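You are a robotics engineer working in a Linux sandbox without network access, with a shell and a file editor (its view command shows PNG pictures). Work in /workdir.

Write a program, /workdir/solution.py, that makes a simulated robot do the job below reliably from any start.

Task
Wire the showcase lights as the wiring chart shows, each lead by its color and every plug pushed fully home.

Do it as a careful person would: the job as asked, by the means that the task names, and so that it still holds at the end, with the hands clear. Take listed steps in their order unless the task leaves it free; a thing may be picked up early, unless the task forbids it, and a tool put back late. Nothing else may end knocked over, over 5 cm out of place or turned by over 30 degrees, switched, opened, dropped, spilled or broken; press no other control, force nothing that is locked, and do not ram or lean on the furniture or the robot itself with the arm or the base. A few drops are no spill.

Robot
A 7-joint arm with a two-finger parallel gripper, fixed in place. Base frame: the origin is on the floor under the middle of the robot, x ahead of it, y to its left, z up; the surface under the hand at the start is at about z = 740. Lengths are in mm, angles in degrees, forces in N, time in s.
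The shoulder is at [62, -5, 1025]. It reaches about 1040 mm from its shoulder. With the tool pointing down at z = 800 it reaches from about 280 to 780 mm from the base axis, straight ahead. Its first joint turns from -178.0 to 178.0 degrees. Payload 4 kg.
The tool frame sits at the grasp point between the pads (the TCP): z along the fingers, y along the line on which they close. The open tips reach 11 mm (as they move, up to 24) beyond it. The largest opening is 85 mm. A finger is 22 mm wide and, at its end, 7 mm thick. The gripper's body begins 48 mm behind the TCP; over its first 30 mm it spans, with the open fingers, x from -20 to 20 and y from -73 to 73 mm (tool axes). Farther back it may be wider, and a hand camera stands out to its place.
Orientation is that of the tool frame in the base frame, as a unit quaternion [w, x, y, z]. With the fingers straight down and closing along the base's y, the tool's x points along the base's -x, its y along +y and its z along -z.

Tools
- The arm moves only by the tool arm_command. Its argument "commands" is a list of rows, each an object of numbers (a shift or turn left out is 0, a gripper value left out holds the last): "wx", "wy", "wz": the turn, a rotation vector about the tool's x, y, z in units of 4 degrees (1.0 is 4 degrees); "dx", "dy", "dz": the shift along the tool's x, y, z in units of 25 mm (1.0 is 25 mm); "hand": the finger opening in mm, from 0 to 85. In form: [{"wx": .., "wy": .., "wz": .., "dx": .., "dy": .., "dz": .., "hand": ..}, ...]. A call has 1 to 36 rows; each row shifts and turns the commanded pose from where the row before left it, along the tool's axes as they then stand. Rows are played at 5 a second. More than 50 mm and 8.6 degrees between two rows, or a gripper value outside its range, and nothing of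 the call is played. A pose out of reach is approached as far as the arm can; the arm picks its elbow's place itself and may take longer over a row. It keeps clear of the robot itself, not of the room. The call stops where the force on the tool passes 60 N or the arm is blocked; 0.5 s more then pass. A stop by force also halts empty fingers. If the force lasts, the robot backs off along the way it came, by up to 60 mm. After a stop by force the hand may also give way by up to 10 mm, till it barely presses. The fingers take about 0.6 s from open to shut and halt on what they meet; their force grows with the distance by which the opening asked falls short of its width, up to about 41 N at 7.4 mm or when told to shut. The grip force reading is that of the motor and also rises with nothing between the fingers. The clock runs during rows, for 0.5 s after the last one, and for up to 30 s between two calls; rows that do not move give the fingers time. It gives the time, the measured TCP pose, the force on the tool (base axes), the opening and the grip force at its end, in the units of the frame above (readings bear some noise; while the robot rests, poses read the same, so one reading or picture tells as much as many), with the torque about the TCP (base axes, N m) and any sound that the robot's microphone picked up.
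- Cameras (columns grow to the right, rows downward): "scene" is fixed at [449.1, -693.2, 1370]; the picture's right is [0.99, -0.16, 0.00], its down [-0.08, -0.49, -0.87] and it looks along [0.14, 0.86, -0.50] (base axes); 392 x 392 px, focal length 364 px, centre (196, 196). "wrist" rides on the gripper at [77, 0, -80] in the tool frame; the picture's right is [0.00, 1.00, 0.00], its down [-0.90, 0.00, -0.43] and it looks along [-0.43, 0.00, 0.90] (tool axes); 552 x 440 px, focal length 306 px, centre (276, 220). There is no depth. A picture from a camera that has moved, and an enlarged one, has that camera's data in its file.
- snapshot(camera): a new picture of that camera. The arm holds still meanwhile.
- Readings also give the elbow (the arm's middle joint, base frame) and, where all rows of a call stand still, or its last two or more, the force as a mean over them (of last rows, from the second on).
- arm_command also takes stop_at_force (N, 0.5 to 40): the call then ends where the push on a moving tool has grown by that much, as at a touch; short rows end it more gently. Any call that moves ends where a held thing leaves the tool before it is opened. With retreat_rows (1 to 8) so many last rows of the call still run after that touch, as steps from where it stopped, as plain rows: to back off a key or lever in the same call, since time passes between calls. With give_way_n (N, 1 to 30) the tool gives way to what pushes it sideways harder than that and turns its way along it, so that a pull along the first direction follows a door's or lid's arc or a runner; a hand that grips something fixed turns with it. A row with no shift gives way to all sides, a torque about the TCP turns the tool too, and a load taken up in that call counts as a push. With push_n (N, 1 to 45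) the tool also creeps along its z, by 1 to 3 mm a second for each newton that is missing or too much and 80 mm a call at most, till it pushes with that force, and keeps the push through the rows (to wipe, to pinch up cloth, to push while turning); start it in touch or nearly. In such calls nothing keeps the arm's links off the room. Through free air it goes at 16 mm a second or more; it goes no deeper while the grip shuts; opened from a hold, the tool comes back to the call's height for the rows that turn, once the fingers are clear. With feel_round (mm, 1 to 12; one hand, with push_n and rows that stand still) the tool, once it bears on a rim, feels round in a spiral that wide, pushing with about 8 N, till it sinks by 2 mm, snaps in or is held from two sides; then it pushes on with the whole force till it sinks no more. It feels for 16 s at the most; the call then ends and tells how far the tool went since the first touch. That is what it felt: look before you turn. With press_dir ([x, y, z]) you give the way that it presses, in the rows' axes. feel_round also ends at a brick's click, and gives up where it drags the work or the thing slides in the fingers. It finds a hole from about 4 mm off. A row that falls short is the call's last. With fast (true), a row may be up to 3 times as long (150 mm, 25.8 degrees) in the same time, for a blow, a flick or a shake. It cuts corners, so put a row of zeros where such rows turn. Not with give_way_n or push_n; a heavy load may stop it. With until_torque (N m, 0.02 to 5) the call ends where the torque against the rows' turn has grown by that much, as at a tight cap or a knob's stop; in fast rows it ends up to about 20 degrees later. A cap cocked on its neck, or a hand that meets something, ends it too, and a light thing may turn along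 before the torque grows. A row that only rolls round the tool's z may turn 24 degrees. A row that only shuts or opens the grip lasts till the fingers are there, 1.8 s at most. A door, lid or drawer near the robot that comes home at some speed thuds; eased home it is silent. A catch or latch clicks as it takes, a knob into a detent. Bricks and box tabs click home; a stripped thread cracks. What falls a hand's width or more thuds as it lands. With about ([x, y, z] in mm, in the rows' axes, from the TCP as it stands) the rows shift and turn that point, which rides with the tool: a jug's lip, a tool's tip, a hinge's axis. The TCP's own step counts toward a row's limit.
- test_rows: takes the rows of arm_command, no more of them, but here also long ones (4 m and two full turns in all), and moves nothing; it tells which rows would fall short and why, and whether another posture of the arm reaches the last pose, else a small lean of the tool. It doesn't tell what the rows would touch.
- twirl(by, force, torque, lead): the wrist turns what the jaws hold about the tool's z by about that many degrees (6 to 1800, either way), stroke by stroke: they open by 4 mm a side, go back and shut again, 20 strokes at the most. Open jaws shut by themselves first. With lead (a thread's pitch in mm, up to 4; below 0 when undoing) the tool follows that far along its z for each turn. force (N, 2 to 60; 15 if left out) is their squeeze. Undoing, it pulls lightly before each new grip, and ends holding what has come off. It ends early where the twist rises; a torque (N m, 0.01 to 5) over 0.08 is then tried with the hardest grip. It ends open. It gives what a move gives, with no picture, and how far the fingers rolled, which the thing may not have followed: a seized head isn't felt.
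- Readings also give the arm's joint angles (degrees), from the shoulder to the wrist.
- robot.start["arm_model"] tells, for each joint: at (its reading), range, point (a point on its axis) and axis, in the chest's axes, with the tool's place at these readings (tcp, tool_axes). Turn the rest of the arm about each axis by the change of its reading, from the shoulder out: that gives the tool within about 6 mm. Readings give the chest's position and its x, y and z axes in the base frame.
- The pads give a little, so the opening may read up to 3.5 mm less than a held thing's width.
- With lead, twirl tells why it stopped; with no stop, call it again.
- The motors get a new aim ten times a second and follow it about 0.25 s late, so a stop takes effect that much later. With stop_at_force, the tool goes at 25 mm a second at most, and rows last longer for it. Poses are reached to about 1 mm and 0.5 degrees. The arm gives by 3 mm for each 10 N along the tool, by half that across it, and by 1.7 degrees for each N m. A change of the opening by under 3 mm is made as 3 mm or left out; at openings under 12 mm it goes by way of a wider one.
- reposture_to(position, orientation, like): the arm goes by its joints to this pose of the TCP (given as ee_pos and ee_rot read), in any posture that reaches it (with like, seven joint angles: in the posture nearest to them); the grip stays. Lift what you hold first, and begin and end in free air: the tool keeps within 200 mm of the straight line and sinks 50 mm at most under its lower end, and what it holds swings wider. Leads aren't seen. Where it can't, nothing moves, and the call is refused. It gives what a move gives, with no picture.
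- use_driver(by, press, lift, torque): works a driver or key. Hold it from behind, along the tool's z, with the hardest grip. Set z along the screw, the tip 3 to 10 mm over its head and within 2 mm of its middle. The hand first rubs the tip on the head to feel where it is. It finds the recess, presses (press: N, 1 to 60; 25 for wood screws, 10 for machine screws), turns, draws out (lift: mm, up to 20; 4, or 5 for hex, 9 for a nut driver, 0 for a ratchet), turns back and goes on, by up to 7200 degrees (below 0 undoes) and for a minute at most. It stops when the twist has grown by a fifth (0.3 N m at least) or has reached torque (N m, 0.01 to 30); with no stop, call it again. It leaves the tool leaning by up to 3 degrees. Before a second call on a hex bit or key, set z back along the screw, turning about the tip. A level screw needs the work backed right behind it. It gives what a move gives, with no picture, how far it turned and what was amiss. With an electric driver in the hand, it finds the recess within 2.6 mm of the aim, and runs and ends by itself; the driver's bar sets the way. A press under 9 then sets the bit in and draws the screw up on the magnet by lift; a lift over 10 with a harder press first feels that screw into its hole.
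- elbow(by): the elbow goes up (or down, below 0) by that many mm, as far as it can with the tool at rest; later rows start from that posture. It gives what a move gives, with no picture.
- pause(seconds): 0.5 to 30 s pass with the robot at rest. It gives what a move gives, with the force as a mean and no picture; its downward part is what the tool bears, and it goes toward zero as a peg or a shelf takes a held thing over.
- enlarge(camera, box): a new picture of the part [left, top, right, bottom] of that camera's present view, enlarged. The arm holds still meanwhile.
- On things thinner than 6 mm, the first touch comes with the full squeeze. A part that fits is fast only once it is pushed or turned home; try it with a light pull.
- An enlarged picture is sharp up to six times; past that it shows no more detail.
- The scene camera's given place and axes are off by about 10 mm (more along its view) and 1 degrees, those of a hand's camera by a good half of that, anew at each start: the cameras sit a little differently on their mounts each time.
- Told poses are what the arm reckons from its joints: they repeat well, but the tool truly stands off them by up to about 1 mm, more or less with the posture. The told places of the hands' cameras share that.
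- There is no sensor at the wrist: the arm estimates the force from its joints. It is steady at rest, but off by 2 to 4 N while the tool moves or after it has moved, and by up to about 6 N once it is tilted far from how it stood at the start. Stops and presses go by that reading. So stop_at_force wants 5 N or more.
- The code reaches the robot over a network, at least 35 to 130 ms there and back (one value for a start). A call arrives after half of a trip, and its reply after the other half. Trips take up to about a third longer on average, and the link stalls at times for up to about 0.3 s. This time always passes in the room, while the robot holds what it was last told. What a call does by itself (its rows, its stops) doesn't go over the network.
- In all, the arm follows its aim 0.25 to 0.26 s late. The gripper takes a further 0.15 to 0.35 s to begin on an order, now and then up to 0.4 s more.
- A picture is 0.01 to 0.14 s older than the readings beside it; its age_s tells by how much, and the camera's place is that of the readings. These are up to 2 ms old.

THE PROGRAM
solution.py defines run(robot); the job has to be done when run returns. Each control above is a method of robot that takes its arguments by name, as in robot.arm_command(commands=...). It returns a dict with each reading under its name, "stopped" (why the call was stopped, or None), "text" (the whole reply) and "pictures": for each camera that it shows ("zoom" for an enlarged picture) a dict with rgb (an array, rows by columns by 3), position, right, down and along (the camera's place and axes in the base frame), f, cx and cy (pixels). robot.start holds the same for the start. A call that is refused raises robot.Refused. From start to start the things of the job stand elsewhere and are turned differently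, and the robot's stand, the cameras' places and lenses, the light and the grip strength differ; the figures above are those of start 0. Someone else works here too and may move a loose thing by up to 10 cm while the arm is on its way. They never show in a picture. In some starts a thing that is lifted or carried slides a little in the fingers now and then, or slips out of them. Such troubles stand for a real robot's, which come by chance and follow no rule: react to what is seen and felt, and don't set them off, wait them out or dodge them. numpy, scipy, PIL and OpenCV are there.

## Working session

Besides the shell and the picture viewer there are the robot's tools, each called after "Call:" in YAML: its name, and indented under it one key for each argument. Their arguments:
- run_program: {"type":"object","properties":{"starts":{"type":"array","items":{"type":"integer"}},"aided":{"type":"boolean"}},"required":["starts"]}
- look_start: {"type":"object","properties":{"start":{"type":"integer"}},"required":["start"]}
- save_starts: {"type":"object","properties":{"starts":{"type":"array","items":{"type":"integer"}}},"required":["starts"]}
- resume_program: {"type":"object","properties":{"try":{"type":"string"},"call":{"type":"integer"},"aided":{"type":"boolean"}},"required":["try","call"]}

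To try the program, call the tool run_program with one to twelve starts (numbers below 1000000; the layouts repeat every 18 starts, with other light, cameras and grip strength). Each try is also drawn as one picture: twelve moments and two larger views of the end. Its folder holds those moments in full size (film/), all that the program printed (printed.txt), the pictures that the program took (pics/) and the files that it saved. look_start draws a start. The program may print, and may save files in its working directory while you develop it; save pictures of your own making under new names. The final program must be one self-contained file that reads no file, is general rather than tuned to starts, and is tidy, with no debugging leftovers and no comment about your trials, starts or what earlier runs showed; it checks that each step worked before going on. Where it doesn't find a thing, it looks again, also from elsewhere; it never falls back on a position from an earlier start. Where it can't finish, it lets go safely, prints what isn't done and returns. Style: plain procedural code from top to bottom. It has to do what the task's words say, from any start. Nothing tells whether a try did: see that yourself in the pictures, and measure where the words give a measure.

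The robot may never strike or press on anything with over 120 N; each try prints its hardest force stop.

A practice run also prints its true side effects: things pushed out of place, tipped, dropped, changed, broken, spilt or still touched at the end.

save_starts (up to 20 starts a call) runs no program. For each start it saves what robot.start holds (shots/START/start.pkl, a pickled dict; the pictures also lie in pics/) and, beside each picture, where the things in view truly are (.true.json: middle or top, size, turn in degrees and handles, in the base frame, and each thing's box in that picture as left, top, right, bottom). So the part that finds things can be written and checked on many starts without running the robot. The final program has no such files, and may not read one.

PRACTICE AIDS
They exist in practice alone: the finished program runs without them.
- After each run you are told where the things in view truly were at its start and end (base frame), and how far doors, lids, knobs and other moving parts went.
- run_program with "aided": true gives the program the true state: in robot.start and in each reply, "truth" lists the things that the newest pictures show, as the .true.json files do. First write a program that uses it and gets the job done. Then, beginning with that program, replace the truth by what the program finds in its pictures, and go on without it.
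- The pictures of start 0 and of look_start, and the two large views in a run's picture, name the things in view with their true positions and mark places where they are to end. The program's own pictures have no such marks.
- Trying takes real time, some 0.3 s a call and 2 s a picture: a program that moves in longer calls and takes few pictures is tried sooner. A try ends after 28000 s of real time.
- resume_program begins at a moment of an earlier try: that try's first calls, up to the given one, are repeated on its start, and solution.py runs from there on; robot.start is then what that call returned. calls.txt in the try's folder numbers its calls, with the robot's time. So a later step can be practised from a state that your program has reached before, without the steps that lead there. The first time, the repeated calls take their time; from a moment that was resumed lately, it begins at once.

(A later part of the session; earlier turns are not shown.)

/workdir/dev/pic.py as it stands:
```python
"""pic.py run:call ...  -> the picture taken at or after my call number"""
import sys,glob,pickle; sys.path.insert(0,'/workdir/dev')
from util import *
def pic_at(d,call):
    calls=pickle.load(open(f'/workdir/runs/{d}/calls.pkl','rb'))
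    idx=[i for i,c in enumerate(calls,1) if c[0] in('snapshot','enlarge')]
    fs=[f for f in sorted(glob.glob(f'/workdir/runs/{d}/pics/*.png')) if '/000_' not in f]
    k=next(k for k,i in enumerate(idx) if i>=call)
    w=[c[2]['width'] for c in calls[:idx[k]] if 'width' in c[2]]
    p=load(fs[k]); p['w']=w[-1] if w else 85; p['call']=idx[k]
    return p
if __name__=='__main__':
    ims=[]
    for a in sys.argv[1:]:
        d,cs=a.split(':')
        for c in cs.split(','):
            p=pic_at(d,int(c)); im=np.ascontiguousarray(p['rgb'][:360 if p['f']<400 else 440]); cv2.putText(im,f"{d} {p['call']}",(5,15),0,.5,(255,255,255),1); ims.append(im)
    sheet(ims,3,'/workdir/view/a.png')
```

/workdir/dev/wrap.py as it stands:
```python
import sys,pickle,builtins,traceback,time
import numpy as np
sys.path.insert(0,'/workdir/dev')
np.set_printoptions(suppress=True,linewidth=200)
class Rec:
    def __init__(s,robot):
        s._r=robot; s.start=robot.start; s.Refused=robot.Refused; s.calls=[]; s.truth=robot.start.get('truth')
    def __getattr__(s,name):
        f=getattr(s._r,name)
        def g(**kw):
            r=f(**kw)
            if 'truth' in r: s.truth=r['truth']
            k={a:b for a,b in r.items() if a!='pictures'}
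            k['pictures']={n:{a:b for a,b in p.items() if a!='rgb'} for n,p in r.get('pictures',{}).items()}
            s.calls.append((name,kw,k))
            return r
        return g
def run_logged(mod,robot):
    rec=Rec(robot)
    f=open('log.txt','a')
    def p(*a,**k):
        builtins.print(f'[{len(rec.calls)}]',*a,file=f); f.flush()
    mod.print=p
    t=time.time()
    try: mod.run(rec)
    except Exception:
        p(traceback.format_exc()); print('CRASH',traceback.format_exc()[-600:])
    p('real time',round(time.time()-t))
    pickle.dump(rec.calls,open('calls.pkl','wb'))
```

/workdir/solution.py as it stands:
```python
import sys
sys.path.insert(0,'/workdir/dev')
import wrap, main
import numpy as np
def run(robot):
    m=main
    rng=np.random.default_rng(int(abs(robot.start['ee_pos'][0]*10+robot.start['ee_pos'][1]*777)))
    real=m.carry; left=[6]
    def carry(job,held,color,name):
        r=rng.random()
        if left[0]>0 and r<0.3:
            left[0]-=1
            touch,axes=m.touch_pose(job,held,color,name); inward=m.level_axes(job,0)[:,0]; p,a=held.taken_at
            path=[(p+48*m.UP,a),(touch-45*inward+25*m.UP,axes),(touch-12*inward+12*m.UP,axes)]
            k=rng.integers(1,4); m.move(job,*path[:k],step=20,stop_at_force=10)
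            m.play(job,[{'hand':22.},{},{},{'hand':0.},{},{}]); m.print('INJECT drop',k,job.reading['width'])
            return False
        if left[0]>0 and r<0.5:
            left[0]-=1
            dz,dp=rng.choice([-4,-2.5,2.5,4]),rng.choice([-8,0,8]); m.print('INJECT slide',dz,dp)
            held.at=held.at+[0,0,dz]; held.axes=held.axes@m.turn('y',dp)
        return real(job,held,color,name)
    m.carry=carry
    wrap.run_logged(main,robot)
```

```bash
cd /workdir && sed -i "s/elif k=='held': show='True' in l or abs(\(.*\))>1.5/elif k=='held': show='True' in l or abs(\1)>2.6/" dev/sm.py; python dev/sm.py 017 | sed "s/stopped in row \([0-9]*\): the force.*/FORCE/; s/'mean force: [^']*'//; s/('err'.*//; s/('true centre',//" | cut -c1-150 | grep -v "^\[[0-9]*\] park"
```

```text
# runs/017_start24
[33] INJECT drop 2 0.0
[58] INJECT slide -4.0 0
[60] carried -4.12 18 0.62 free [ 0.5 -0.6 -0.8] 12.8  [-0.8, 0.2, 20.0], 'tilt', 90, 'dyaw', 0)
[73] INJECT slide 4.0 0
[75] carried 3.9 28 0.67 free [ 0.4 -0.4 -0.7] 13.2  [-1.2, -0.1, 19.6], 'tilt', 91, 'dyaw', 0)
[133] INJECT slide 2.5 -8
[135] carried 1.46 21 0.5 free [ 0.2 -0.2  0.1] 13.2  [-0.9, -0.5, 19.2], 'tilt', 82, 'dyaw', 0)
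[137] pushed {} [209.1 -17.6  21.3] [ -3.8 -24.7   3.4] 271.1 []
[141] pushed {'feel_round': 4} [208.3 -16.4  25. ] [-0.7 -1.6 -1.3] 293.3 [, 'the tool went since the first touch: [1.8, 2.9, 3.4]', 'stopped in row 1
[143] pushed {} [208.5 -14.5  24.7] [ -3.3 -23.    4.5] 298.0 []
[171] hover black [ 74.3 -90.2 -25.8] -3 lean 0 0 share 0.58 covered True crowded True fits True 
[173] drag black 30 [  72. -130.  -29.] -1 [  71. -185.  -29.] 3
[187] INJECT slide 2.5 -8
[189] carried 0.95 21 0.48 free [ 0.5 -1.2  2. ] 12.8  [-2.4, 0.6, 19.8], 'tilt', 82, 'dyaw', 0)
[191] pushed {} [159.  -18.8  21.5] [ -2.9 -23.7   5.1] 394.2 []
[195] pushed {'feel_round': 4} [158.8 -17.7  20.5] [ 4.  -5.  -5.7] 416.4 [, 'the tool went since the first touch: [2.7, 3.0, -1.1]']
[197] pushed {} [159.1 -16.7  20.6] [  1.1 -23.4  -0.2] 421.1 []
[276] INJECT drop 2 13.2
[283] drag green 44 [ 539. -165.  -29.] -68 [ 507. -178.  -29.] 0
[322] amiss []
# runs/017_start25
[33] INJECT drop 2 0.0
[60] INJECT drop 2 0.0
[72] INJECT drop 1 0.0
[84] INJECT drop 3 0.0
[143] INJECT slide -2.5 8
[145] carried -1.23 22 0.52 free [ 0.5 -0.3  0.9] 12.8  [-1.9, -0.3, 19.8], 'tilt', 99, 'dyaw', 0)
[147] pushed {} [159.2 -23.8  14.4] [ -4.3 -23.5   6.3] 296.6 []
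[151] pushed {'feel_round': 4} [158.3 -14.4  18.9] [ 0.6 -0.2  0.5] 312.1 [, 'the tool went since the first touch: [8.6, 9.5, 3.6]', 'heard: snap', 's
[164] INJECT slide -4.0 8
[166] carried -2.64 30 0.7 free [ 0.3 -0.   0.9] 13.2  [0.5, 0.2, 20.7], 'tilt', 98, 'dyaw', 0)
[226] not seen at hover
[236] carried -1.25 30 0.56 free [ 1.3 -1.8  1.5] 12.8  [2.1, 0.6, 23.4], 'tilt', 88, 'dyaw', -10)
[238] pushed {} [655.4 -27.1  14.5] [ -2.7 -22.9   1. ] 484.8 []
[242] pushed {'feel_round': 4} [644.6 -21.3  20.1] [ 2.5 -0.9  0.8] 493.4 [, 'the tool went since the first touch: [2.7, 7.3, 2.8]', 'stopped in row 1
[244] pushed {} [644.6 -20.3  20.9] [-14.1 -24.3   8.6] 498.2 []
[257] not seen at hover
[290] amiss []
# runs/017_start26
[65] INJECT drop 1 0.0
[109] INJECT drop 1 0.0
[138] INJECT drop 2 0.0
[165] INJECT drop 3 0.0
[209] INJECT slide -4.0 8
[211] carried -6.73 40 0.74 free [ 2.  -1.7 -2.7] 13.1  [0.1, 0.2, 25.0], 'tilt', 99, 'dyaw', -11)
[224] INJECT slide -2.5 8
[226] carried -6.07 42 0.75 free [ 2.8 -2.5 -0.4] 12.8  [0.2, 0.5, 24.7], 'tilt', 97, 'dyaw', -11)
[264] amiss []
# runs/017_start29
[46] INJECT slide 2.5 -8
[48] carried 1.53 29 0.67 free [ 0.1 -0.5 -2.8] 12.9  [-1.5, -0.0, 20.1], 'tilt', 86, 'dyaw', 0)
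[50] pushed {} [110.5 -15.1  21.1] [ -0.2 -24.8   5.2] 122.6 []
[54] pushed {'feel_round': 4} [110.5 -14.1  23.1] [-1.3 -0.4 -0.1] 131.0 [, 'the tool went since the first touch: [4.3, 4.5, 2.3]', 'stopped in row 12
[56] pushed {} [110.4 -13.2  23.7] [ -0.7 -24.5   9.2] 135.9 []
[71] INJECT slide 2.5 -8
[73] carried 1.48 21 0.5 free [0.  0.2 0.9] 13.1  [-1.9, -0.2, 19.3], 'tilt', 82, 'dyaw', 0)
[75] pushed {} [110.5 -17.   21.9] [ -1.2 -22.6   5.6] 180.8 []
[79] pushed {'feel_round': 4} [109.4 -15.9  24.1] [ -2.3 -10.5   0.8] 202.8 [, 'the tool went since the first touch: [1.4, 2.9, 2.2]']
[81] pushed {} [109.4 -15.4  24.3] [ -2.1 -24.1   1.5] 207.6 []
[98] INJECT drop 1 0.0
[153] INJECT slide 4.0 -8
[155] carried 2.77 27 0.61 free [ 0.8 -1.1 -0.9] 12.9  [-0.4, 0.2, 19.8], 'tilt', 82, 'dyaw', -1)
[217] INJECT drop 3 0.0
[229] INJECT drop 1 0.0
[309] amiss []
# runs/017_start31
[31] INJECT slide -2.5 0
[33] carried -2.05 24 0.5 free [ 0.4 -0.3 -0.4] 12.7  [0.9, 0.3, 20.9], 'tilt', 90, 'dyaw', 0)
[48] INJECT drop 1 0.0
[90] INJECT slide -4.0 8
[92] carried -2.83 23 0.5 free [ 0.4 -0.3 -0.8] 13.2  [-0.8, 0.3, 19.6], 'tilt', 99, 'dyaw', 1)
[124] carried -0.29 16 0.33 free [ 1.3 -1.8 -1.4] 13.2  [-2.3, 0.4, 20.5], 'tilt', 90, 'dyaw', 0)
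[180] hover green [478.  -41.8 -25.8] 29 lean 12 0 share 0.82 covered False crowded False fits False 
[182] drag green 42 [495. -71. -29.] 28 [ 485. -104.  -29.] -30
[221] amiss []
# runs/017_start33
[46] INJECT slide -4.0 0
[48] carried -3.54 21 0.46 free [ 0.8 -1.2 -2. ] 13.2  [-0.1, 0.9, 19.9], 'tilt', 90, 'dyaw', 0)
[61] INJECT slide -2.5 0
[63] carried -2.0 22 0.46 free [ 1.  -1.4 -1.7] 13.2  [0.3, 0.2, 20.4], 'tilt', 90, 'dyaw', -1)
[95] INJECT drop 3 0.0
[105] INJECT slide 2.5 8
[107] carried 3.19 25 0.62 free [ 0.6 -0.5 -0.9] 12.8  [0.6, 0.9, 20.1], 'tilt', 98, 'dyaw', 0)
[139] INJECT drop 3 0.0
[145] hover black [156.8 -23.8 -25.8] -25 lean 0 0 share 0.68 covered False crowded False fits False 
[147] drag black 44 [132. -74. -29.] -24 [ 127. -109.  -29.] 7
[163] INJECT drop 1 0.0
[169] hover black [134.8 -35.5 -25.8] -21 lean 0 0 share 0.86 covered False crowded False fits False 
[171] drag black 453 [ 100. -124.  -29.] -26 [ 164. -220.  -29.] 37
[175] dragged 4.0 [-1.4, -1.0, -0.8] FORCE
[183] hover yellow [508.9 -26.3 -25.8] 39 lean 0 0 share 0.75 covered False crowded False fits False 
[185] drag yellow 35 [530. -51. -29.] 40 [552. -78. -29.] 0
[248] carried -0.74 23 0.49 free [ 1.  -1.6  0.7] 12.8  [-1.6, 0.2, 21.9], 'tilt', 89, 'dyaw', -3)
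[257] seated dimmer IN [-3.65 -7.21  0.    1.44  0.   -2.24] 34 0.4 top 16 
[269] amiss ['dimmer IN', 'dimmer SENSOR']
[275] grip [-1.8, -1.0, 1.0] 26.0 0.0 [12.2, 49.8, 49.0, 104.3, 130.7, -50.0, 43.3] FORCE
[279] drag black 410 [ 104. -126.  -29.] -35 [ 178. -215.  -29.] 42
[283] dragged 3.5 [3.3, 2.2, 0.2] FORCE
[306] hover black [114.7 -79.7 -25.8] 46 lean 0 0 share 0.64 covered True crowded True fits True 
[308] drag black 43 [ 141. -104.  -29.] 44 [ 178. -144.  -29.] -2
[331] seated power supply OUT [-1.45 -1.16  0.   -1.27  0.    1.88] 57 0.61 top 117 
[335] pushed {} [  0.3 -17.1  20.7] [ -2.1 -24.    9.6] 628.7 []
[356] amiss []
# runs/017_start35
[119] INJECT drop 2 0.0
[131] INJECT drop 2 0.0
[143] INJECT drop 3 0.0
[172] INJECT drop 1 0.0
[214] INJECT drop 2 0.0
[224] INJECT slide 4.0 0
[226] carried 3.63 26 0.65 free [ 0.9 -1.  -0.5] 13.1  [-1.4, 0.8, 20.5], 'tilt', 90, 'dyaw', 0)
[309] amiss []
# runs/017_start202
[82] hover blue [ 311.1 -130.   -25.8] -12 lean 0 0 share 0.6 covered True crowded True fits True 
[84] drag blue 90 [ 298. -208.  -29.] -8 [ 222. -265.  -29.] -30
[100] INJECT drop 2 0.0
[110] held [-7.7  0.  19.4] 5.93 2 0.06 False  [-12.2, 0.1, 17.8], 'tilt', 86, 'dyaw', 0)
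[114] drag blue 46 [ 267. -194.  -29.] -71 [ 234. -205.  -29.] 1
[162] INJECT drop 2 0.0
[168] hover black [133.6 -43.3 -25.8] -22 lean 0 0 share 0.79 covered False crowded True fits False 
[170] drag black 404 [  51. -187.  -29.] -49 [ -52. -237.  -29.] -17
[172] at cord [-0.4  0.7  3.3] [-0.2, -1.1, 2.8] FORCE
[178] hover black [133.1 -43.8 -25.8] -22 lean 0 0 share 0.78 covered False crowded True fits False 
[180] drag black 439 [120. -73. -29.] -20 [ 138. -166.  -29.] 31
[188] hover black [131.5 -44.1 -25.8] -21 lean 0 0 share 0.8 covered False crowded True fits False 
[190] drag black 457 [  51. -190.  -29.] -50 [ -53. -238.  -29.] -18
[232] INJECT slide 2.5 8
[234] carried 3.82 16 0.43 free [ 0.6 -0.4  0.5] 12.8  [-0.9, -0.1, 19.0], 'tilt', 98, 'dyaw', 1)
[290] seated dimmer IN [-2.3  -0.11  0.    0.61  0.   -0.01] 60 0.65 top 117 
[294] pushed {} [110.7 -18.7  21.6] [ -0.7 -24.   10.3] 584.8 []
[299] seated dimmer IN [-1.18 -0.24  0.    0.39  0.    0.01] 45 0.49 top 117 
[311] amiss ['dimmer SENSOR']
[315] hover black [130.9 -43.7 -25.8] -23 lean 0 0 share 0.74 covered False crowded True fits False 
[317] drag black 517 [111. -88. -29.] -22 [ 149. -175.  -29.] 40
[325] hover black [129.9 -42.  -25.8] -22 lean 0 0 share 0.78 covered False crowded True fits False 
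[327] drag black 536 [  52. -189.  -29.] -50 [ -53. -237.  -29.] -18
[329] at cord [0.6 0.2 3.2] [-0.2, 1.1, 3.7] FORCE
[335] hover black [129.4 -42.3 -25.8] -21 lean 0 0 share 0.8 covered False crowded True fits False 
[337] drag black 622 [117. -71. -29.] -20 [ 157. -158.  -29.] 45
[345] hover black [127.6 -41.1 -25.8] -21 lean 0 0 share 0.81 covered False crowded True fits False 
[347] drag black 623 [  52. -189.  -29.] -49 [ -52. -239.  -29.] -18
[355] seated dimmer IN [-2.44 -0.21  0.    0.38  0.    0.23] 67 0.73 top 117 
[359] pushed {} [110.6 -19.   21.1] [ -1.6 -24.2  12.3] 685.2 []
[364] seated dimmer IN [-1.36 -0.18  0.    0.72  0.    0.09] 56 0.61 top 117 
[376] amiss ['dimmer IN', 'dimmer SENSOR']
[380] hover black [126.9 -41.  -25.8] -21 lean 0 0 share 0.8 covered False crowded True fits False 
[382] drag black 670 [  63. -179.  -29.] -46 [ -38. -234.  -29.] -19
[390] hover black [126.4 -41.1 -25.8] -22 lean 0 0 share 0.8 covered False crowded True fits False 
[392] drag black 715 [  51. -190.  -29.] -49 [ -52. -240.  -29.] -18
[394] at cord [0.2 0.4 3.1] [-0.9, -0.1, 4.6] FORCE
[400] hover black [126.6 -41.4 -25.8] -22 lean 0 0 share 0.83 covered False crowded True fits False 
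[402] drag black 699 [  86. -137.  -29.] -21 [ -19. -183.  -29.] -29
[406] dragged 3.2 [3.2, 1.2, 2.1] FORCE
[412] hover black [117.6 -43.3 -25.8] -20 lean 0 0 share 0.68 covered False crowded True fits False 
[414] drag black 385 [  39. -189.  -29.] -46 [ -62. -244.  -29.] -16
[416] at cord [-0.3  0.6  3.3] [0.1, 0.2, 3.7] FORCE
[422] seated dimmer IN [-1.67  1.43  0.    1.21  0.   -2.26] 47 0.51 top 117 
[426] pushed {} [110.7 -17.7  20.7] [  0.7 -24.3  10.5] 789.2 []
[431] seated dimmer IN [-0.35  0.09  0.   -0.56  0.    0.22] 39 0.42 top 117 
[443] amiss ['dimmer SENSOR']
[447] hover black [119.8 -41.8 -25.8] -15 lean 0 0 share 0.57 covered False crowded True fits False 
[449] drag black 1012 [  44. -187.  -29.] -46 [ -56. -243.  -29.] -16
[457] hover black [119.9 -41.6 -25.8] -18 lean 0 0 share 0.58 covered True crowded True fits False 
[459] drag black 1102 [  44. -187.  -29.] -47 [ -57. -242.  -29.] -17
[461] at cord [0.3 0.5 3.2] [-1.0, -0.2, 2.7] FORCE
[467] hover black [119.8 -41.6 -25.8] -15 lean 0 0 share 0.65 covered False crowded True fits False 
[469] drag black 1212 [  45. -187.  -29.] -47 [ -57. -241.  -29.] -17
[471] at cord [-0.3  0.3  3.4] [0.6, 0.6, 2.3] FORCE
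[477] hover black [119.9 -41.9 -25.8] -14 lean 0 0 share 0.57 covered False crowded True fits False 
[479] drag black 1291 [  44. -188.  -29.] -47 [ -57. -243.  -29.] -17
[481] at cord [-0.2  1.1  3.1] [-1.4, -0.9, 2.8] FORCE
[487] seated dimmer IN [-0.33 -0.26  0.   -0.03  0.    0.24] 50 0.54 top 117 
[499] amiss ['dimmer SENSOR']
[503] hover black [119.9 -42.2 -25.8] -14 lean 0 0 share 0.56 covered False crowded True fits False 
[505] drag black 1385 [  45. -188.  -29.] -46 [ -67. -215.  -29.] -24
[507] at cord [0.5 0.  3.2] [0.7, -0.7, 2.5] FORCE
[513] hover black [119.9 -41.7 -25.8] -18 lean 0 0 share 0.6 covered True crowded True fits False 
[515] drag black 1499 [  46. -187.  -29.] -46 [ -55. -242.  -29.] -17
[517] at cord [-0.1  0.3  3.3] [-0.2, -0.6, 3.0] FORCE
[523] hover black [120.1 -41.9 -25.8] -18 lean 0 0 share 0.59 covered True crowded True fits False 
[525] drag black 1583 [  46. -188.  -29.] -47 [ -55. -242.  -29.] -17
[527] at cord [0.7 0.5 3.4] [-0.4, 1.6, 1.8] FORCE
[533] hover black [120.  -41.9 -25.8] -15 lean 0 0 share 0.6 covered False crowded True fits False 
[535] drag black 1688 [  46. -188.  -29.] -47 [ -55. -242.  -29.] -17
[537] at cord [-0.2  0.1  3.2] [-0.1, 1.7, 2.0] FORCE
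[555] amiss ['dimmer SENSOR']
[557] Not done: no plug is fully home in dimmer SENSOR 979.2
```

```bash
cd /workdir && sed -n '/^\[224\]/,/^\[272\]/p' runs/017_start25/log.txt | cut -c1-210; python dev/pic.py 017_start25:224,226,230,236,255,257 017_start202:168,180,188
```

```text
[224] == green [([469.0, -8.0], 0, 0.81)] 452.7
[226] not seen at hover
[228] == green [([580.0, -197.0], -90, 0.99)] 459.7
[230] hover green [ 579.5 -197.4  -25.8] -87 lean 16 0 share 0.82 covered False crowded False fits True ('err', [1.7, 0.1, 1.2], 0, 'tilt', 90, 'z', 746.0)
[233] grip [1.2, -0.7, 1.0] 13.2 43.2 [14.5, 70.9, 57.2, 59.2, 127.3, -58.4, -9.0] None
[234] held [-0.   0.  22.8] -1.93 38 0.72 False ('true centre', [1.3, -0.7, 22.5], 'tilt', 90, 'dyaw', 0)
[236] carried -1.25 30 0.56 free [ 1.3 -1.8  1.5] 12.8 ('true centre', [2.1, 0.6, 23.4], 'tilt', 88, 'dyaw', -10)
[237] before [ 0.6 -1.7 -0.2] touch [647.4 -29.8  17.9]
[238] pushed {} [655.4 -27.1  14.5] [ -2.7 -22.9   1. ] 484.8 ['mean force: [-14.62, -11.06, 1.22]']
[241] before [ 0.  -2.8 -0.2] touch [647.4 -29.8  17.9]
[242] pushed {'feel_round': 4} [644.6 -21.3  20.1] [ 2.5 -0.9  0.8] 493.4 ['mean force: [-6.81, -6.28, 1.08]', 'the tool went since the first touch: [2.7, 7.3, 2.8]', 'stopped in row 12: it sank and bears again
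[244] pushed {} [644.6 -20.3  20.9] [-14.1 -24.3   8.6] 498.2 ['mean force: [-24.03, -6.56, 7.63]']
[255] == green [([469.0, -10.0], 0, 0.8)] 525.4
[257] not seen at hover
[259] == green [([579.0, -198.0], -90, 0.99)] 532.5
[261] hover green [ 578.9 -197.8  -25.8] -87 lean 16 0 share 0.81 covered False crowded False fits True ('err', [1.8, 0.5, 1.2], 0, 'tilt', 90, 'z', 746.0)
[264] grip [0.6, -1.7, -1.1] 12.8 43.9 [14.6, 70.8, 57.4, 59.9, 126.4, -58.1, -7.8] None
[265] held [-0.7 -0.  22.4] -0.8 35 0.7 False ('true centre', [0.7, -0.9, 22.3], 'tilt', 90, 'dyaw', 0)
[267] carried 0.1 32 0.64 free [ 1.  -0.7 -0.3] 13.2 ('true centre', [1.4, 0.9, 22.5], 'tilt', 90, 'dyaw', -9)
[268] before [ 0.  -2.1  1. ] touch [647.7 -30.3  17.4]
[269] pushed {} [646.7 -19.1  16.7] [-14.4 -24.3   5.8] 557.4 ['mean force: [-20.77, -5.55, 3.8]', 'heard: snap']
[274] seated power supply OUT [0.45 0.34 0.   0.04 0.   0.12] 63 0.68 top 117 ('err', [0.8, -0.7, 2.1], 0, 'tilt', 90, 'z', 771.0)
[276] seated dimmer IN [0.65 0.04 0.   0.23 0.   0.29] 66 0.72 top 117 ('err', [0.2, -1.1, 1.9], 0, 'tilt', 90, 'z', 771.0)
[278] seated dimmer SENSOR [ 1.27  0.33  0.   -0.   -0.    0.17] 72 0.78 top 117 ('err', [0.3, -0.9, 1.9], 1, 'tilt', 89, 'z', 771.0)
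[280] seated dimmer OUT [ 0.92  0.12  0.    0.17  0.   -0.  ] 80 0.87 top 117 ('err', [0.3, -0.7, 1.8], 0, 'tilt', 90, 'z', 771.0)
[282] seated splitter IN [ 1.04  0.21  0.   -0.09 -0.    0.51] 64 0.7 top 117 ('err', [0.9, -0.9, 2.0], 0, 'tilt', 91, 'z', 771.0)
[284] seated splitter A [ 1.66  0.17  0.   -0.13 -0.    0.22] 41 0.45 top 117 ('err', [0.2, -0.4, 2.0], 0, 'tilt', 90, 'z', 771.0)
[286] seated splitter C [ 0.41  0.06  0.    4.67 -0.    0.78] 64 0.75 top 117 ('err', [0.2, -0.6, 2.0], 0, 'tilt', 90, 'z', 771.0)
[288] seated shelf light IN [1.21 0.44 0.   7.01 0.   6.22] 53 0.62 top 117 ('err', [0.3, -0.8, 2.0], 0, 'tilt', 90, 'z', 771.0)
[290] seated puck light IN [ 0.9   0.29 -0.    5.17 -0.    3.11] 57 0.69 top 117 ('err', [0.3, -1.3, 2.2], 0, 'tilt', 90, 'z', 771.0)
[290] amiss []
[292] All leads are plugged in. 585.2
[292] real time 431
```

View /workdir/view/a.png

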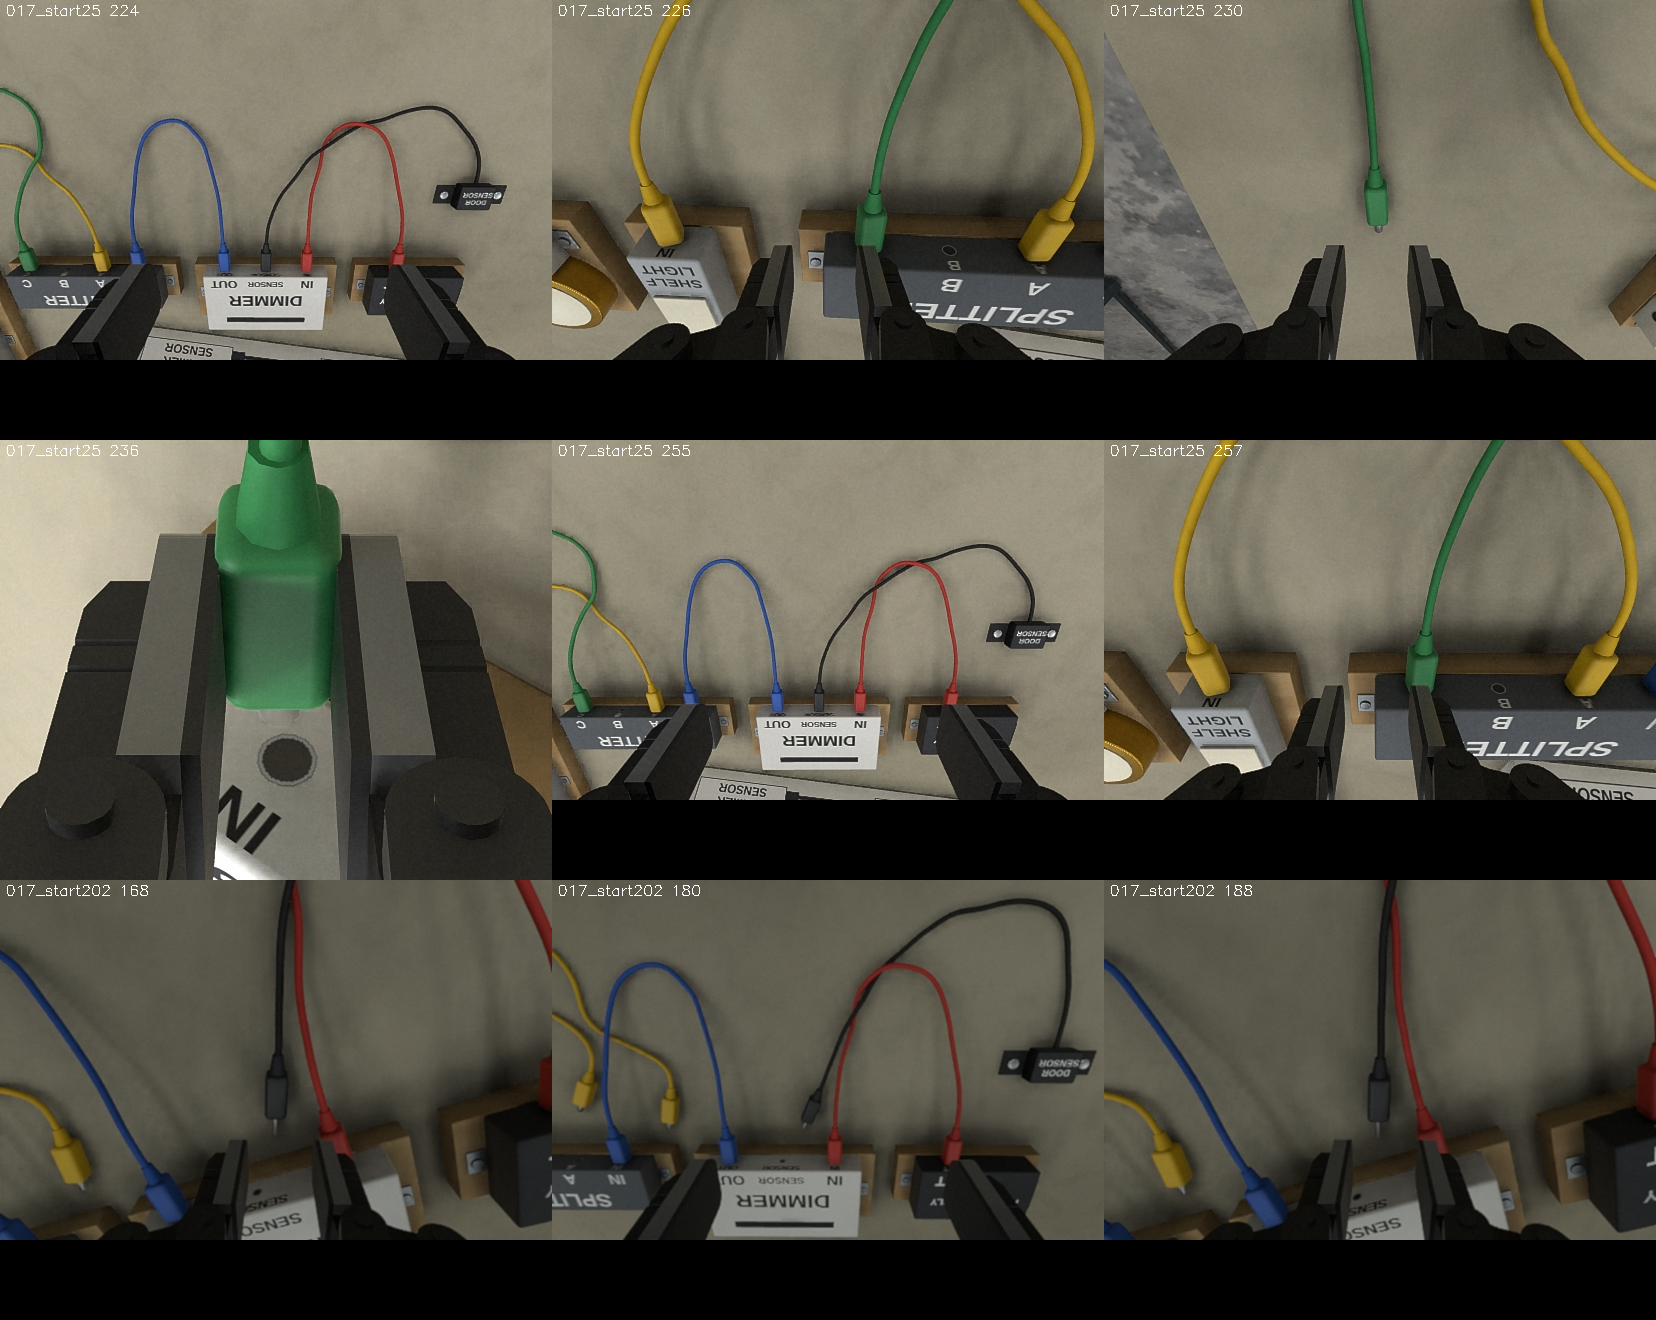

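```bash
cd /workdir && wc -l dev/*.py solution.py && cat dev/ed.py && cat dev/p1.py
```

```text
    14 dev/calls.py
   333 dev/e1.py
    10 dev/e2.py
   109 dev/e3.py
    85 dev/e4.py
    43 dev/e5.py
    11 dev/ed.py
  1104 dev/main.py
    32 dev/mot.py
   332 dev/p1.py
   258 dev/p2.py
   514 dev/p3.py
   347 dev/p3_old.py
    18 dev/pic.py
    19 dev/sm.py
     5 dev/solution_dev.py
    24 dev/solution_stress.py
    14 dev/t1.py
    17 dev/t10.py
    23 dev/t11.py
    18 dev/t12.py
    17 dev/t13.py
    20 dev/t14.py
    25 dev/t15.py
    21 dev/t16.py
    22 dev/t17.py
    18 dev/t18.py
     9 dev/t19.py
    14 dev/t2.py
    54 dev/t3.py
    13 dev/t4.py
    20 dev/t5.py
    15 dev/t6.py
    25 dev/t7.py
    14 dev/t8.py
    29 dev/t9.py
    32 dev/util.py
    29 dev/wrap.py
    24 solution.py
  3731 total
def rep(path, old, new, n=1):
    s=open(path).read()
    assert s.count(old)>=1, ('missing', old[:60])
    assert n!=1 or s.count(old)==1, ('multiple', old[:60])
    open(path,'w').write(s.replace(old,new))
def cut(path, start, end, new):
    s=open(path).read(); a=s.index(start); b=s.index(end,a)
    open(path,'w').write(s[:a]+new+s[b:])
def build():
    open('/workdir/dev/main.py','w').write(''.join(open(f'/workdir/dev/p{k}.py').read() for k in (1,2,3)))
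P1,P2,P3=[f'/workdir/dev/p{k}.py' for k in (1,2,3)]
"""Wire the showcase lights: find the sockets, then plug in each lead by its color."""
from types import SimpleNamespace

import cv2
import numpy as np
from scipy.optimize import least_squares
from scipy.spatial.transform import Rotation

# The devices stand in one row. Row frame: origin at the power supply's socket,
# u to the right along the row, v into the sockets, w up.
# Socket: (u, radius of its hole, grey level of the face round it)
SOCKETS = {
    "power supply OUT": (0, 3.3, 15), "dimmer IN": (110, 3.3, 98),
    "dimmer SENSOR": (160, 2.2, 98), "dimmer OUT": (210, 3.3, 98),
    "splitter IN": (314, 3.3, 36), "splitter A": (358, 3.3, 36),
    "splitter B": (402, 3.3, 36), "splitter C": (446, 3.3, 36),
    "shelf light IN": (555, 3.3, 88), "puck light IN": (660, 3.3, 100),
}
# Device: (left end, right end, depth, grey level of its top, of its face)
DEVICES = [(-78, 30, 60, 45, 15), (86, 234, 86, 180, 98), (292, 469, 50, 80, 36),
           (536, 574, 240, 190, 88), (641, 679, 80, 190, 100)]
DOOR_SENSOR_US, DOOR_SENSOR_VS = (-128, -40), (-108, -72)
BENCH_W, BOARD_W, DEVICE_TOP_W = -32.3, -10.5, 15.0
LYING_W = BENCH_W + 6.5
BENCH_Z = 740.0

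# The wiring chart: each lead's sockets, from left to right.
WIRING = {
    "red": ["power supply OUT", "dimmer IN"],
    "blue": ["dimmer OUT", "splitter IN"],
    "black": ["dimmer SENSOR"],
    "yellow": ["splitter A", "shelf light IN"],
    "green": ["splitter C", "puck light IN"],
}
BODY_HALF = 14.0
PIN = {"black": 14.0, "red": 9.5, "blue": 9.5, "yellow": 9.5, "green": 9.5}
PICK_OPENING = 26
STANDS_OUT = 1.2

UP = np.array([0.0, 0.0, 1.0])
CAMERA_AT = np.array([77.0, 0.0, -81.7])
CAMERA_AXES = np.array([[0, -0.9027, -0.4303], [1, 0, 0], [0, -0.4303, 0.9027]])
WRIST_LENGTH, ARM_REACH = 310.0, 700.0


# ---------------------------------------------------------------- geometry

def turn(axis, degrees):
    return Rotation.from_euler(axis, degrees, degrees=True).as_matrix()


def tool_axes(heading, pitch=0.0, roll=0.0):
    """Fingers down, camera behind; pitch leans them ahead, roll to the left."""
    return turn("z", heading) @ turn("x", roll) @ turn("y", -pitch) @ np.diag([-1.0, 1.0, -1.0])


def to_base(row, points):
    return row[:3] + (np.asarray(points, float) if len(points) else np.zeros((0, 3))) @ turn("z", row[3] - 90).T


def to_row(row, points):
    return (np.asarray(points, float) - row[:3]) @ turn("z", row[3] - 90)


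def view_of(picture, mount=np.zeros(6)):
    """A picture with its camera's pose, corrected by the mount's shift and turn."""
    axes = np.column_stack([picture["right"], picture["down"], picture["along"]])
    return SimpleNamespace(
        rgb=picture["rgb"], f=picture["f"], centre=np.array([picture["cx"], picture["cy"]]),
        at=picture["position"] + axes @ mount[:3],
        axes=axes @ Rotation.from_rotvec(mount[3:], degrees=True).as_matrix())


def in_tool(picture):
    """The same wrist picture with its camera's pose given in the tool frame."""
    right, down, along = CAMERA_AXES.T
    return dict(picture, position=CAMERA_AT, right=right, down=down, along=along)


def project(view, points):
    local = (points - view.at) @ view.axes
    return view.centre + view.f * local[..., :2] / np.maximum(local[..., 2:], 1e-3)


def rays(view, pixels):
    flat = (pixels - view.centre) / view.f
    ways = np.concatenate([flat, np.ones_like(flat[..., :1])], -1) @ view.axes.T
    return ways / np.linalg.norm(ways, axis=-1, keepdims=True)


def sample(image, pixels, outside=np.nan):
    grid = np.clip(pixels - 0.5, -9, 9999).astype(np.float32)
    return cv2.remap(image, grid[..., 0], grid[..., 1], cv2.INTER_LINEAR,
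                     borderMode=cv2.BORDER_CONSTANT, borderValue=(outside,) * 3)


def grey(rgb):
    return rgb.astype(np.float32).mean(axis=2)


def lattice(*steps):
    return np.stack(np.meshgrid(*steps, indexing="ij"), -1).reshape(-1, len(steps))


def around(half, step):
    return np.arange(-half, half + step / 2, step)


# ---------------------------------------------------------------- moving

def pose(job):
    w, x, y, z = job.reading["ee_rot"]
    return np.array(job.reading["ee_pos"]), Rotation.from_quat([x, y, z, w]).as_matrix()


def rows_between(start, goal, step):
    (p0, axes), (p1, goal_axes) = start, goal
    twist = Rotation.from_matrix(axes.T @ goal_axes).as_rotvec(degrees=True)
    count = int(max(1, np.ceil(np.linalg.norm(p1 - p0) / step), np.ceil(np.linalg.norm(twist) / 7)))
    rows = []
    for _ in range(count):
        values = np.r_[axes.T @ (p1 - p0) / count / 25, twist / count / 4]
        rows.append(dict(zip(("dx", "dy", "dz", "wx", "wy", "wz"), map(float, values))))
        axes = axes @ Rotation.from_rotvec(twist / count, degrees=True).as_matrix()
    return rows


def play(job, rows, **options):
    for first in range(0, len(rows), 36):
        job.reading = job.robot.arm_command(commands=rows[first:first + 36], **options)
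        if job.reading["stopped"]:
            return False
    return True


def move(job, *waypoints, hand=None, step=30, **options):
    """Go through the (position, axes) waypoints and settle; True if the last one was reached."""
    path = [pose(job), *waypoints]
    rows = [r for a, b in zip(path, path[1:]) for r in rows_between(a, b, step)] + [{}, {}]
    if hand is not None:
        rows[0]["hand"] = float(hand)
    return play(job, rows, **options) and np.linalg.norm(pose(job)[0] - path[-1][0]) < 4


def photo(job):
    return job.robot.snapshot(camera="wrist")["pictures"]["wrist"]


# ---------------------------------------------------------------- the row of devices

def row_pattern():
    """Points on and before the devices (row frame) with their grey level and brownness."""
    points, looks = [], []

    def add(us, vs, ws, level, brown=0.0):
        block = lattice(us, vs, ws)
        points.append(block)
        looks.append(np.tile([np.log(level), brown], (len(block), 1)))

    for left, right, depth, top, face in DEVICES:
        us = np.linspace(left + 5, right - 5, (right - left) // 16 + 1)
        add(us, np.linspace(6, depth - 6, depth // 40 + 2), [DEVICE_TOP_W], top)
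        add(us, [0], [-4], face)
        add(np.r_[left - 10, us, right + 10], [-2], [-21], 70, 0.5)
        add([left - 9, right + 9], [5, 15], [BOARD_W], 100, 0.5)
        add(np.r_[left - 25, us, right + 25], [-28], [BENCH_W], 115, 0.17)
    return np.concatenate(points), np.concatenate(looks)


def row_scores(views, yaw, origins, blur):
    """How well the pattern of the row matches the views, for each origin at this yaw."""
    points, looks = row_pattern()
    places = origins[:, None] + points @ turn("z", yaw - 90).T
    total = np.zeros(len(origins))
    for view in views:
        seen = sample(view.features[blur], project(view, places))
        valid = np.isfinite(seen[..., 0])
        count = valid.sum(1) + 1e-6
        seen = np.nan_to_num(seen)
        for channel in (0, 1):
            a, b = seen[..., channel], valid * looks[:, channel]
            sa, sb = a.sum(1), b.sum(1)
            spread = ((a * a).sum(1) - sa * sa / count + 0.003 * len(points)) \
                * ((b * b).sum(1) - sb * sb / count + 0.003 * len(points))
            total += ((a * b).sum(1) - sa * sb / count) / np.sqrt(spread) * np.sqrt(count / len(points))
    return total / (2 * len(views))


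def add_row_features(view, hidden=None):
    logs = np.log(view.rgb.astype(np.float32) + 8)
    image = np.dstack([logs.mean(axis=2), logs[..., 0] - logs[..., 2]])
    view.features = {blur: cv2.GaussianBlur(image, (0, 0), blur) for blur in (1, 2)}
    if hidden is not None:
        for features in view.features.values():
            features[hidden] = np.nan
    return view


def polish_row(views, row, half, step, half_yaw, step_yaw):
    middle = np.array([300.0, 0.0, 0.0])
    best = (-1.0, row)
    for yaw in row[3] + around(half_yaw, step_yaw):
        origin = to_base(row, middle) - turn("z", yaw - 90) @ middle
        origins = origin + lattice(around(half, step), around(half, step), [0])
        scores = row_scores(views, yaw, origins, 1)
        best = max(best, (scores.max(), np.r_[origins[scores.argmax()], yaw]), key=lambda b: b[0])
    return best


def search_row(view):
    """The best place for the row anywhere round the robot, with its sockets towards it."""
    places = lattice(np.arange(-620, 100, 16.0), np.arange(400, 760, 12.0), [BENCH_Z - BENCH_W])
    found = []
    for yaw in np.arange(-180, 180, 3.0):
        origins = places @ turn("z", yaw - 90).T
        middles = project(view, origins + turn("z", yaw - 90) @ [300, 0, 0])
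        origins = origins[((middles > 0) & (middles < view.rgb.shape[1::-1])).all(1)]
        if len(origins):
            scores = row_scores([view], yaw, origins, 2)
            found.append((scores.max(), np.r_[origins[scores.argmax()], yaw]))
    found.sort(key=lambda f: -f[0])
    polished = [polish_row([view], row, 16, 4, 3, 1) for _, row in found[:6]]
    return max(polished, key=lambda f: f[0], default=(0.0, None))


# ---------------------------------------------------------------- the hand camera's mount

def finger_outline(width):
    """Points on the open pads' outline, each with a partner 0.4 mm inside it (tool frame)."""
    arc = np.radians(np.arange(10, 90, 10))
    edge = [(-11, z, -1, 0) for z in np.arange(-14, 4, 1.5)] + [(x, 9.3, 0, 1) for x in np.arange(-6, 7, 1.5)]
    edge += [(-6 - 5 * np.cos(a), 4.3 + 5 * np.sin(a), -np.cos(a), np.sin(a)) for a in arc]
    points = [(x, width / 2, z, nx, 0, nz) for x, z, nx, nz in edge]
    points += [(9.86, width / 2 + y, 7.47, 0.77, 0, 0.64) for y in np.arange(0.5, 6.6, 0.5)]
    points = np.array(points)
    points = np.concatenate([points, points * [1, -1, 1, 1, -1, 1]])
    return points[:, :3], points[:, 3:]


def fit_mount_shift(pictures, width, mount):
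    """Shift of the camera that lays the pads' known outline on the fingers in the pictures."""
    brightest = np.max([grey(p["rgb"]) for p in pictures], axis=0)
    view = view_of(in_tool(pictures[0]), np.r_[0, 0, 0, mount[3:]])
    image = np.minimum(brightest, 0.85 * np.median(brightest[:200]))
    points, normals = finger_outline(width)
    shift = np.zeros(3)
    for half, step, gap, blur in ((15, 1.0, 1.6, 1.5), (2, 0.25, 0.8, 0.8), (0.4, 0.08, 0.6, 0.6)):
        shifts = shift + lattice(*[around(half, step)] * 3)
        moved = points - (shifts @ CAMERA_AXES.T)[:, None]
        smooth = cv2.GaussianBlur(image, (0, 0), blur)
        contrast = sample(smooth, project(view, moved + gap * normals), 0) \
            - sample(smooth, project(view, moved - gap * normals), 0)
        shift = shifts[contrast.mean(1).argmax()]
    return shift, contrast.mean(1).max() / np.median(image[:200])


def behind_fingers(picture, mount, width, margin=1.0):
    """Mask of the pixels in which the gripper may hide the room."""
    view = view_of(in_tool(picture), mount)
    height, breadth = picture["rgb"].shape[:2]
    ways = rays(view, np.dstack(np.meshgrid(np.arange(breadth), np.arange(height))) + 0.5)
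    ahead = np.minimum(ways[..., 0], -1e-6)
    near, far = (view.at + ways * ((x - view.at[0]) / ahead)[..., None] for x in (11, -11))
    beyond = near[..., 2] > finger_reach(width) - 4.2 + margin
    between = (np.maximum(abs(near[..., 1]), abs(far[..., 1])) < width / 2 - margin) & (far[..., 2] > -22)
    return ~(beyond | between)


def finger_reach(width):
    """How far the finger tips stand beyond the TCP."""
    return float(np.interp(width, [0, 13, 28, 40, 60, 85], [24.0, 24.0, 23.4, 22.2, 18.8, 11.0]))


# ---------------------------------------------------------------- sockets

def find_socket(view, row, name, near, window):
    """Pixel of the socket's middle within `window` mm of `near` (row frame), and its match."""
    _, radius, level = SOCKETS[name]
    step = 0.2
    us = around(window + 6, step)
    face = near + np.dstack([*np.meshgrid(us, -us), np.zeros((len(us), len(us)))])[..., [0, 2, 1]]
    image = sample(grey(view.rgb), project(view, to_base(row, face)), 0)
    distance = np.hypot(*np.meshgrid(around(6, step), around(6, step)))
    ring = 27 + 61 * np.clip((distance - radius) / step + 0.5, 0, 1) \
        + (level - 88) * np.clip((distance - radius - 0.7) / step + 0.5, 0, 1)
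    blur = max(0.15, 0.7 * np.linalg.norm(to_base(row, near) - view.at) / view.f)
    ring = cv2.GaussianBlur(ring.astype(np.float32), (0, 0), blur / step, borderType=cv2.BORDER_REPLICATE)
    match = cv2.matchTemplate(image, ring, cv2.TM_CCOEFF_NORMED)
    i, j = np.unravel_index(match.argmax(), match.shape)
    if not (0 < i < len(match) - 1 and 0 < j < len(match) - 1):
        return None, 0.0
    di, dj = ((a - c) / (2 * (a - 2 * b + c) - 1e-9) for a, b, c in (match[i - 1:i + 2, j], match[i, j - 1:j + 2]))
    middle = near + [(j + dj) * step - window, 0, window - (i + di) * step]
    return project(view, to_base(row, middle)), float(match[i, j])


def fit_sockets(job, pictures, window):
    """Fit the row, each socket and the camera's turn to the sockets seen in the pictures."""
    names = list(SOCKETS)
    nominal = np.array([[SOCKETS[name][0], 0.0, 0.0] for name in names])
    hidden = behind_fingers(pictures[0], job.mount, 85, margin=3)
    sightings = []
    for k, picture in enumerate(pictures):
        view = view_of(picture, job.mount)
        for s, name in enumerate(names):
            x, y = project(view, to_base(job.row, job.sockets[name])).astype(int)
            if 25 < x < hidden.shape[1] - 25 and 25 < y < hidden.shape[0] - 25 and not hidden[y + 8, x]:
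                pixel, match = find_socket(view, job.row, name, job.sockets[name], window)
                if match > 0.68:
                    sightings.append((k, s, *pixel))
    if len(sightings) < 10:
        return dict.fromkeys(names, 0)
    sightings = np.array(sightings)
    shot, socket = sightings[:, :2].astype(int).T

    def misfit(x):
        places = to_base(x[:4], nominal + x[7:37].reshape(-1, 3))
        slack = x[37:].reshape(-1, 3)
        pixels = np.zeros((len(sightings), 2))
        for k, picture in enumerate(pictures):
            view = view_of(picture, np.r_[job.mount[:3], x[4:7]])
            pixels[shot == k] = project(view, places[socket[shot == k]] - slack[k])
        return np.r_[(pixels - sightings[:, 2:]).ravel() / 0.25, x[4:7] / 0.7, x[7:37] / job.socket_sd, x[37:] / 0.4]

    first = np.r_[job.row, job.mount[3:], np.zeros(30 + 3 * len(pictures))]
    fit = least_squares(misfit, first, loss="soft_l1", max_nfev=40)
    fit = least_squares(misfit, fit.x, loss="cauchy", f_scale=2, max_nfev=40)
    job.row, job.mount = fit.x[:4], np.r_[job.mount[:3], fit.x[4:7]]
    job.sockets = dict(zip(names, nominal + fit.x[7:37].reshape(-1, 3)))
    good = abs(fit.fun[:2 * len(sightings)].reshape(-1, 2)).max(1) < 4
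    job.dbg = (len(sightings), int(good.sum()), float(np.sqrt(np.mean(fit.fun[:2 * len(sightings)].reshape(-1, 2)[good] ** 2)) * .25), fit.x[37:].std())
    return {name: int((good & (socket == s)).sum()) for s, name in enumerate(names)}
```

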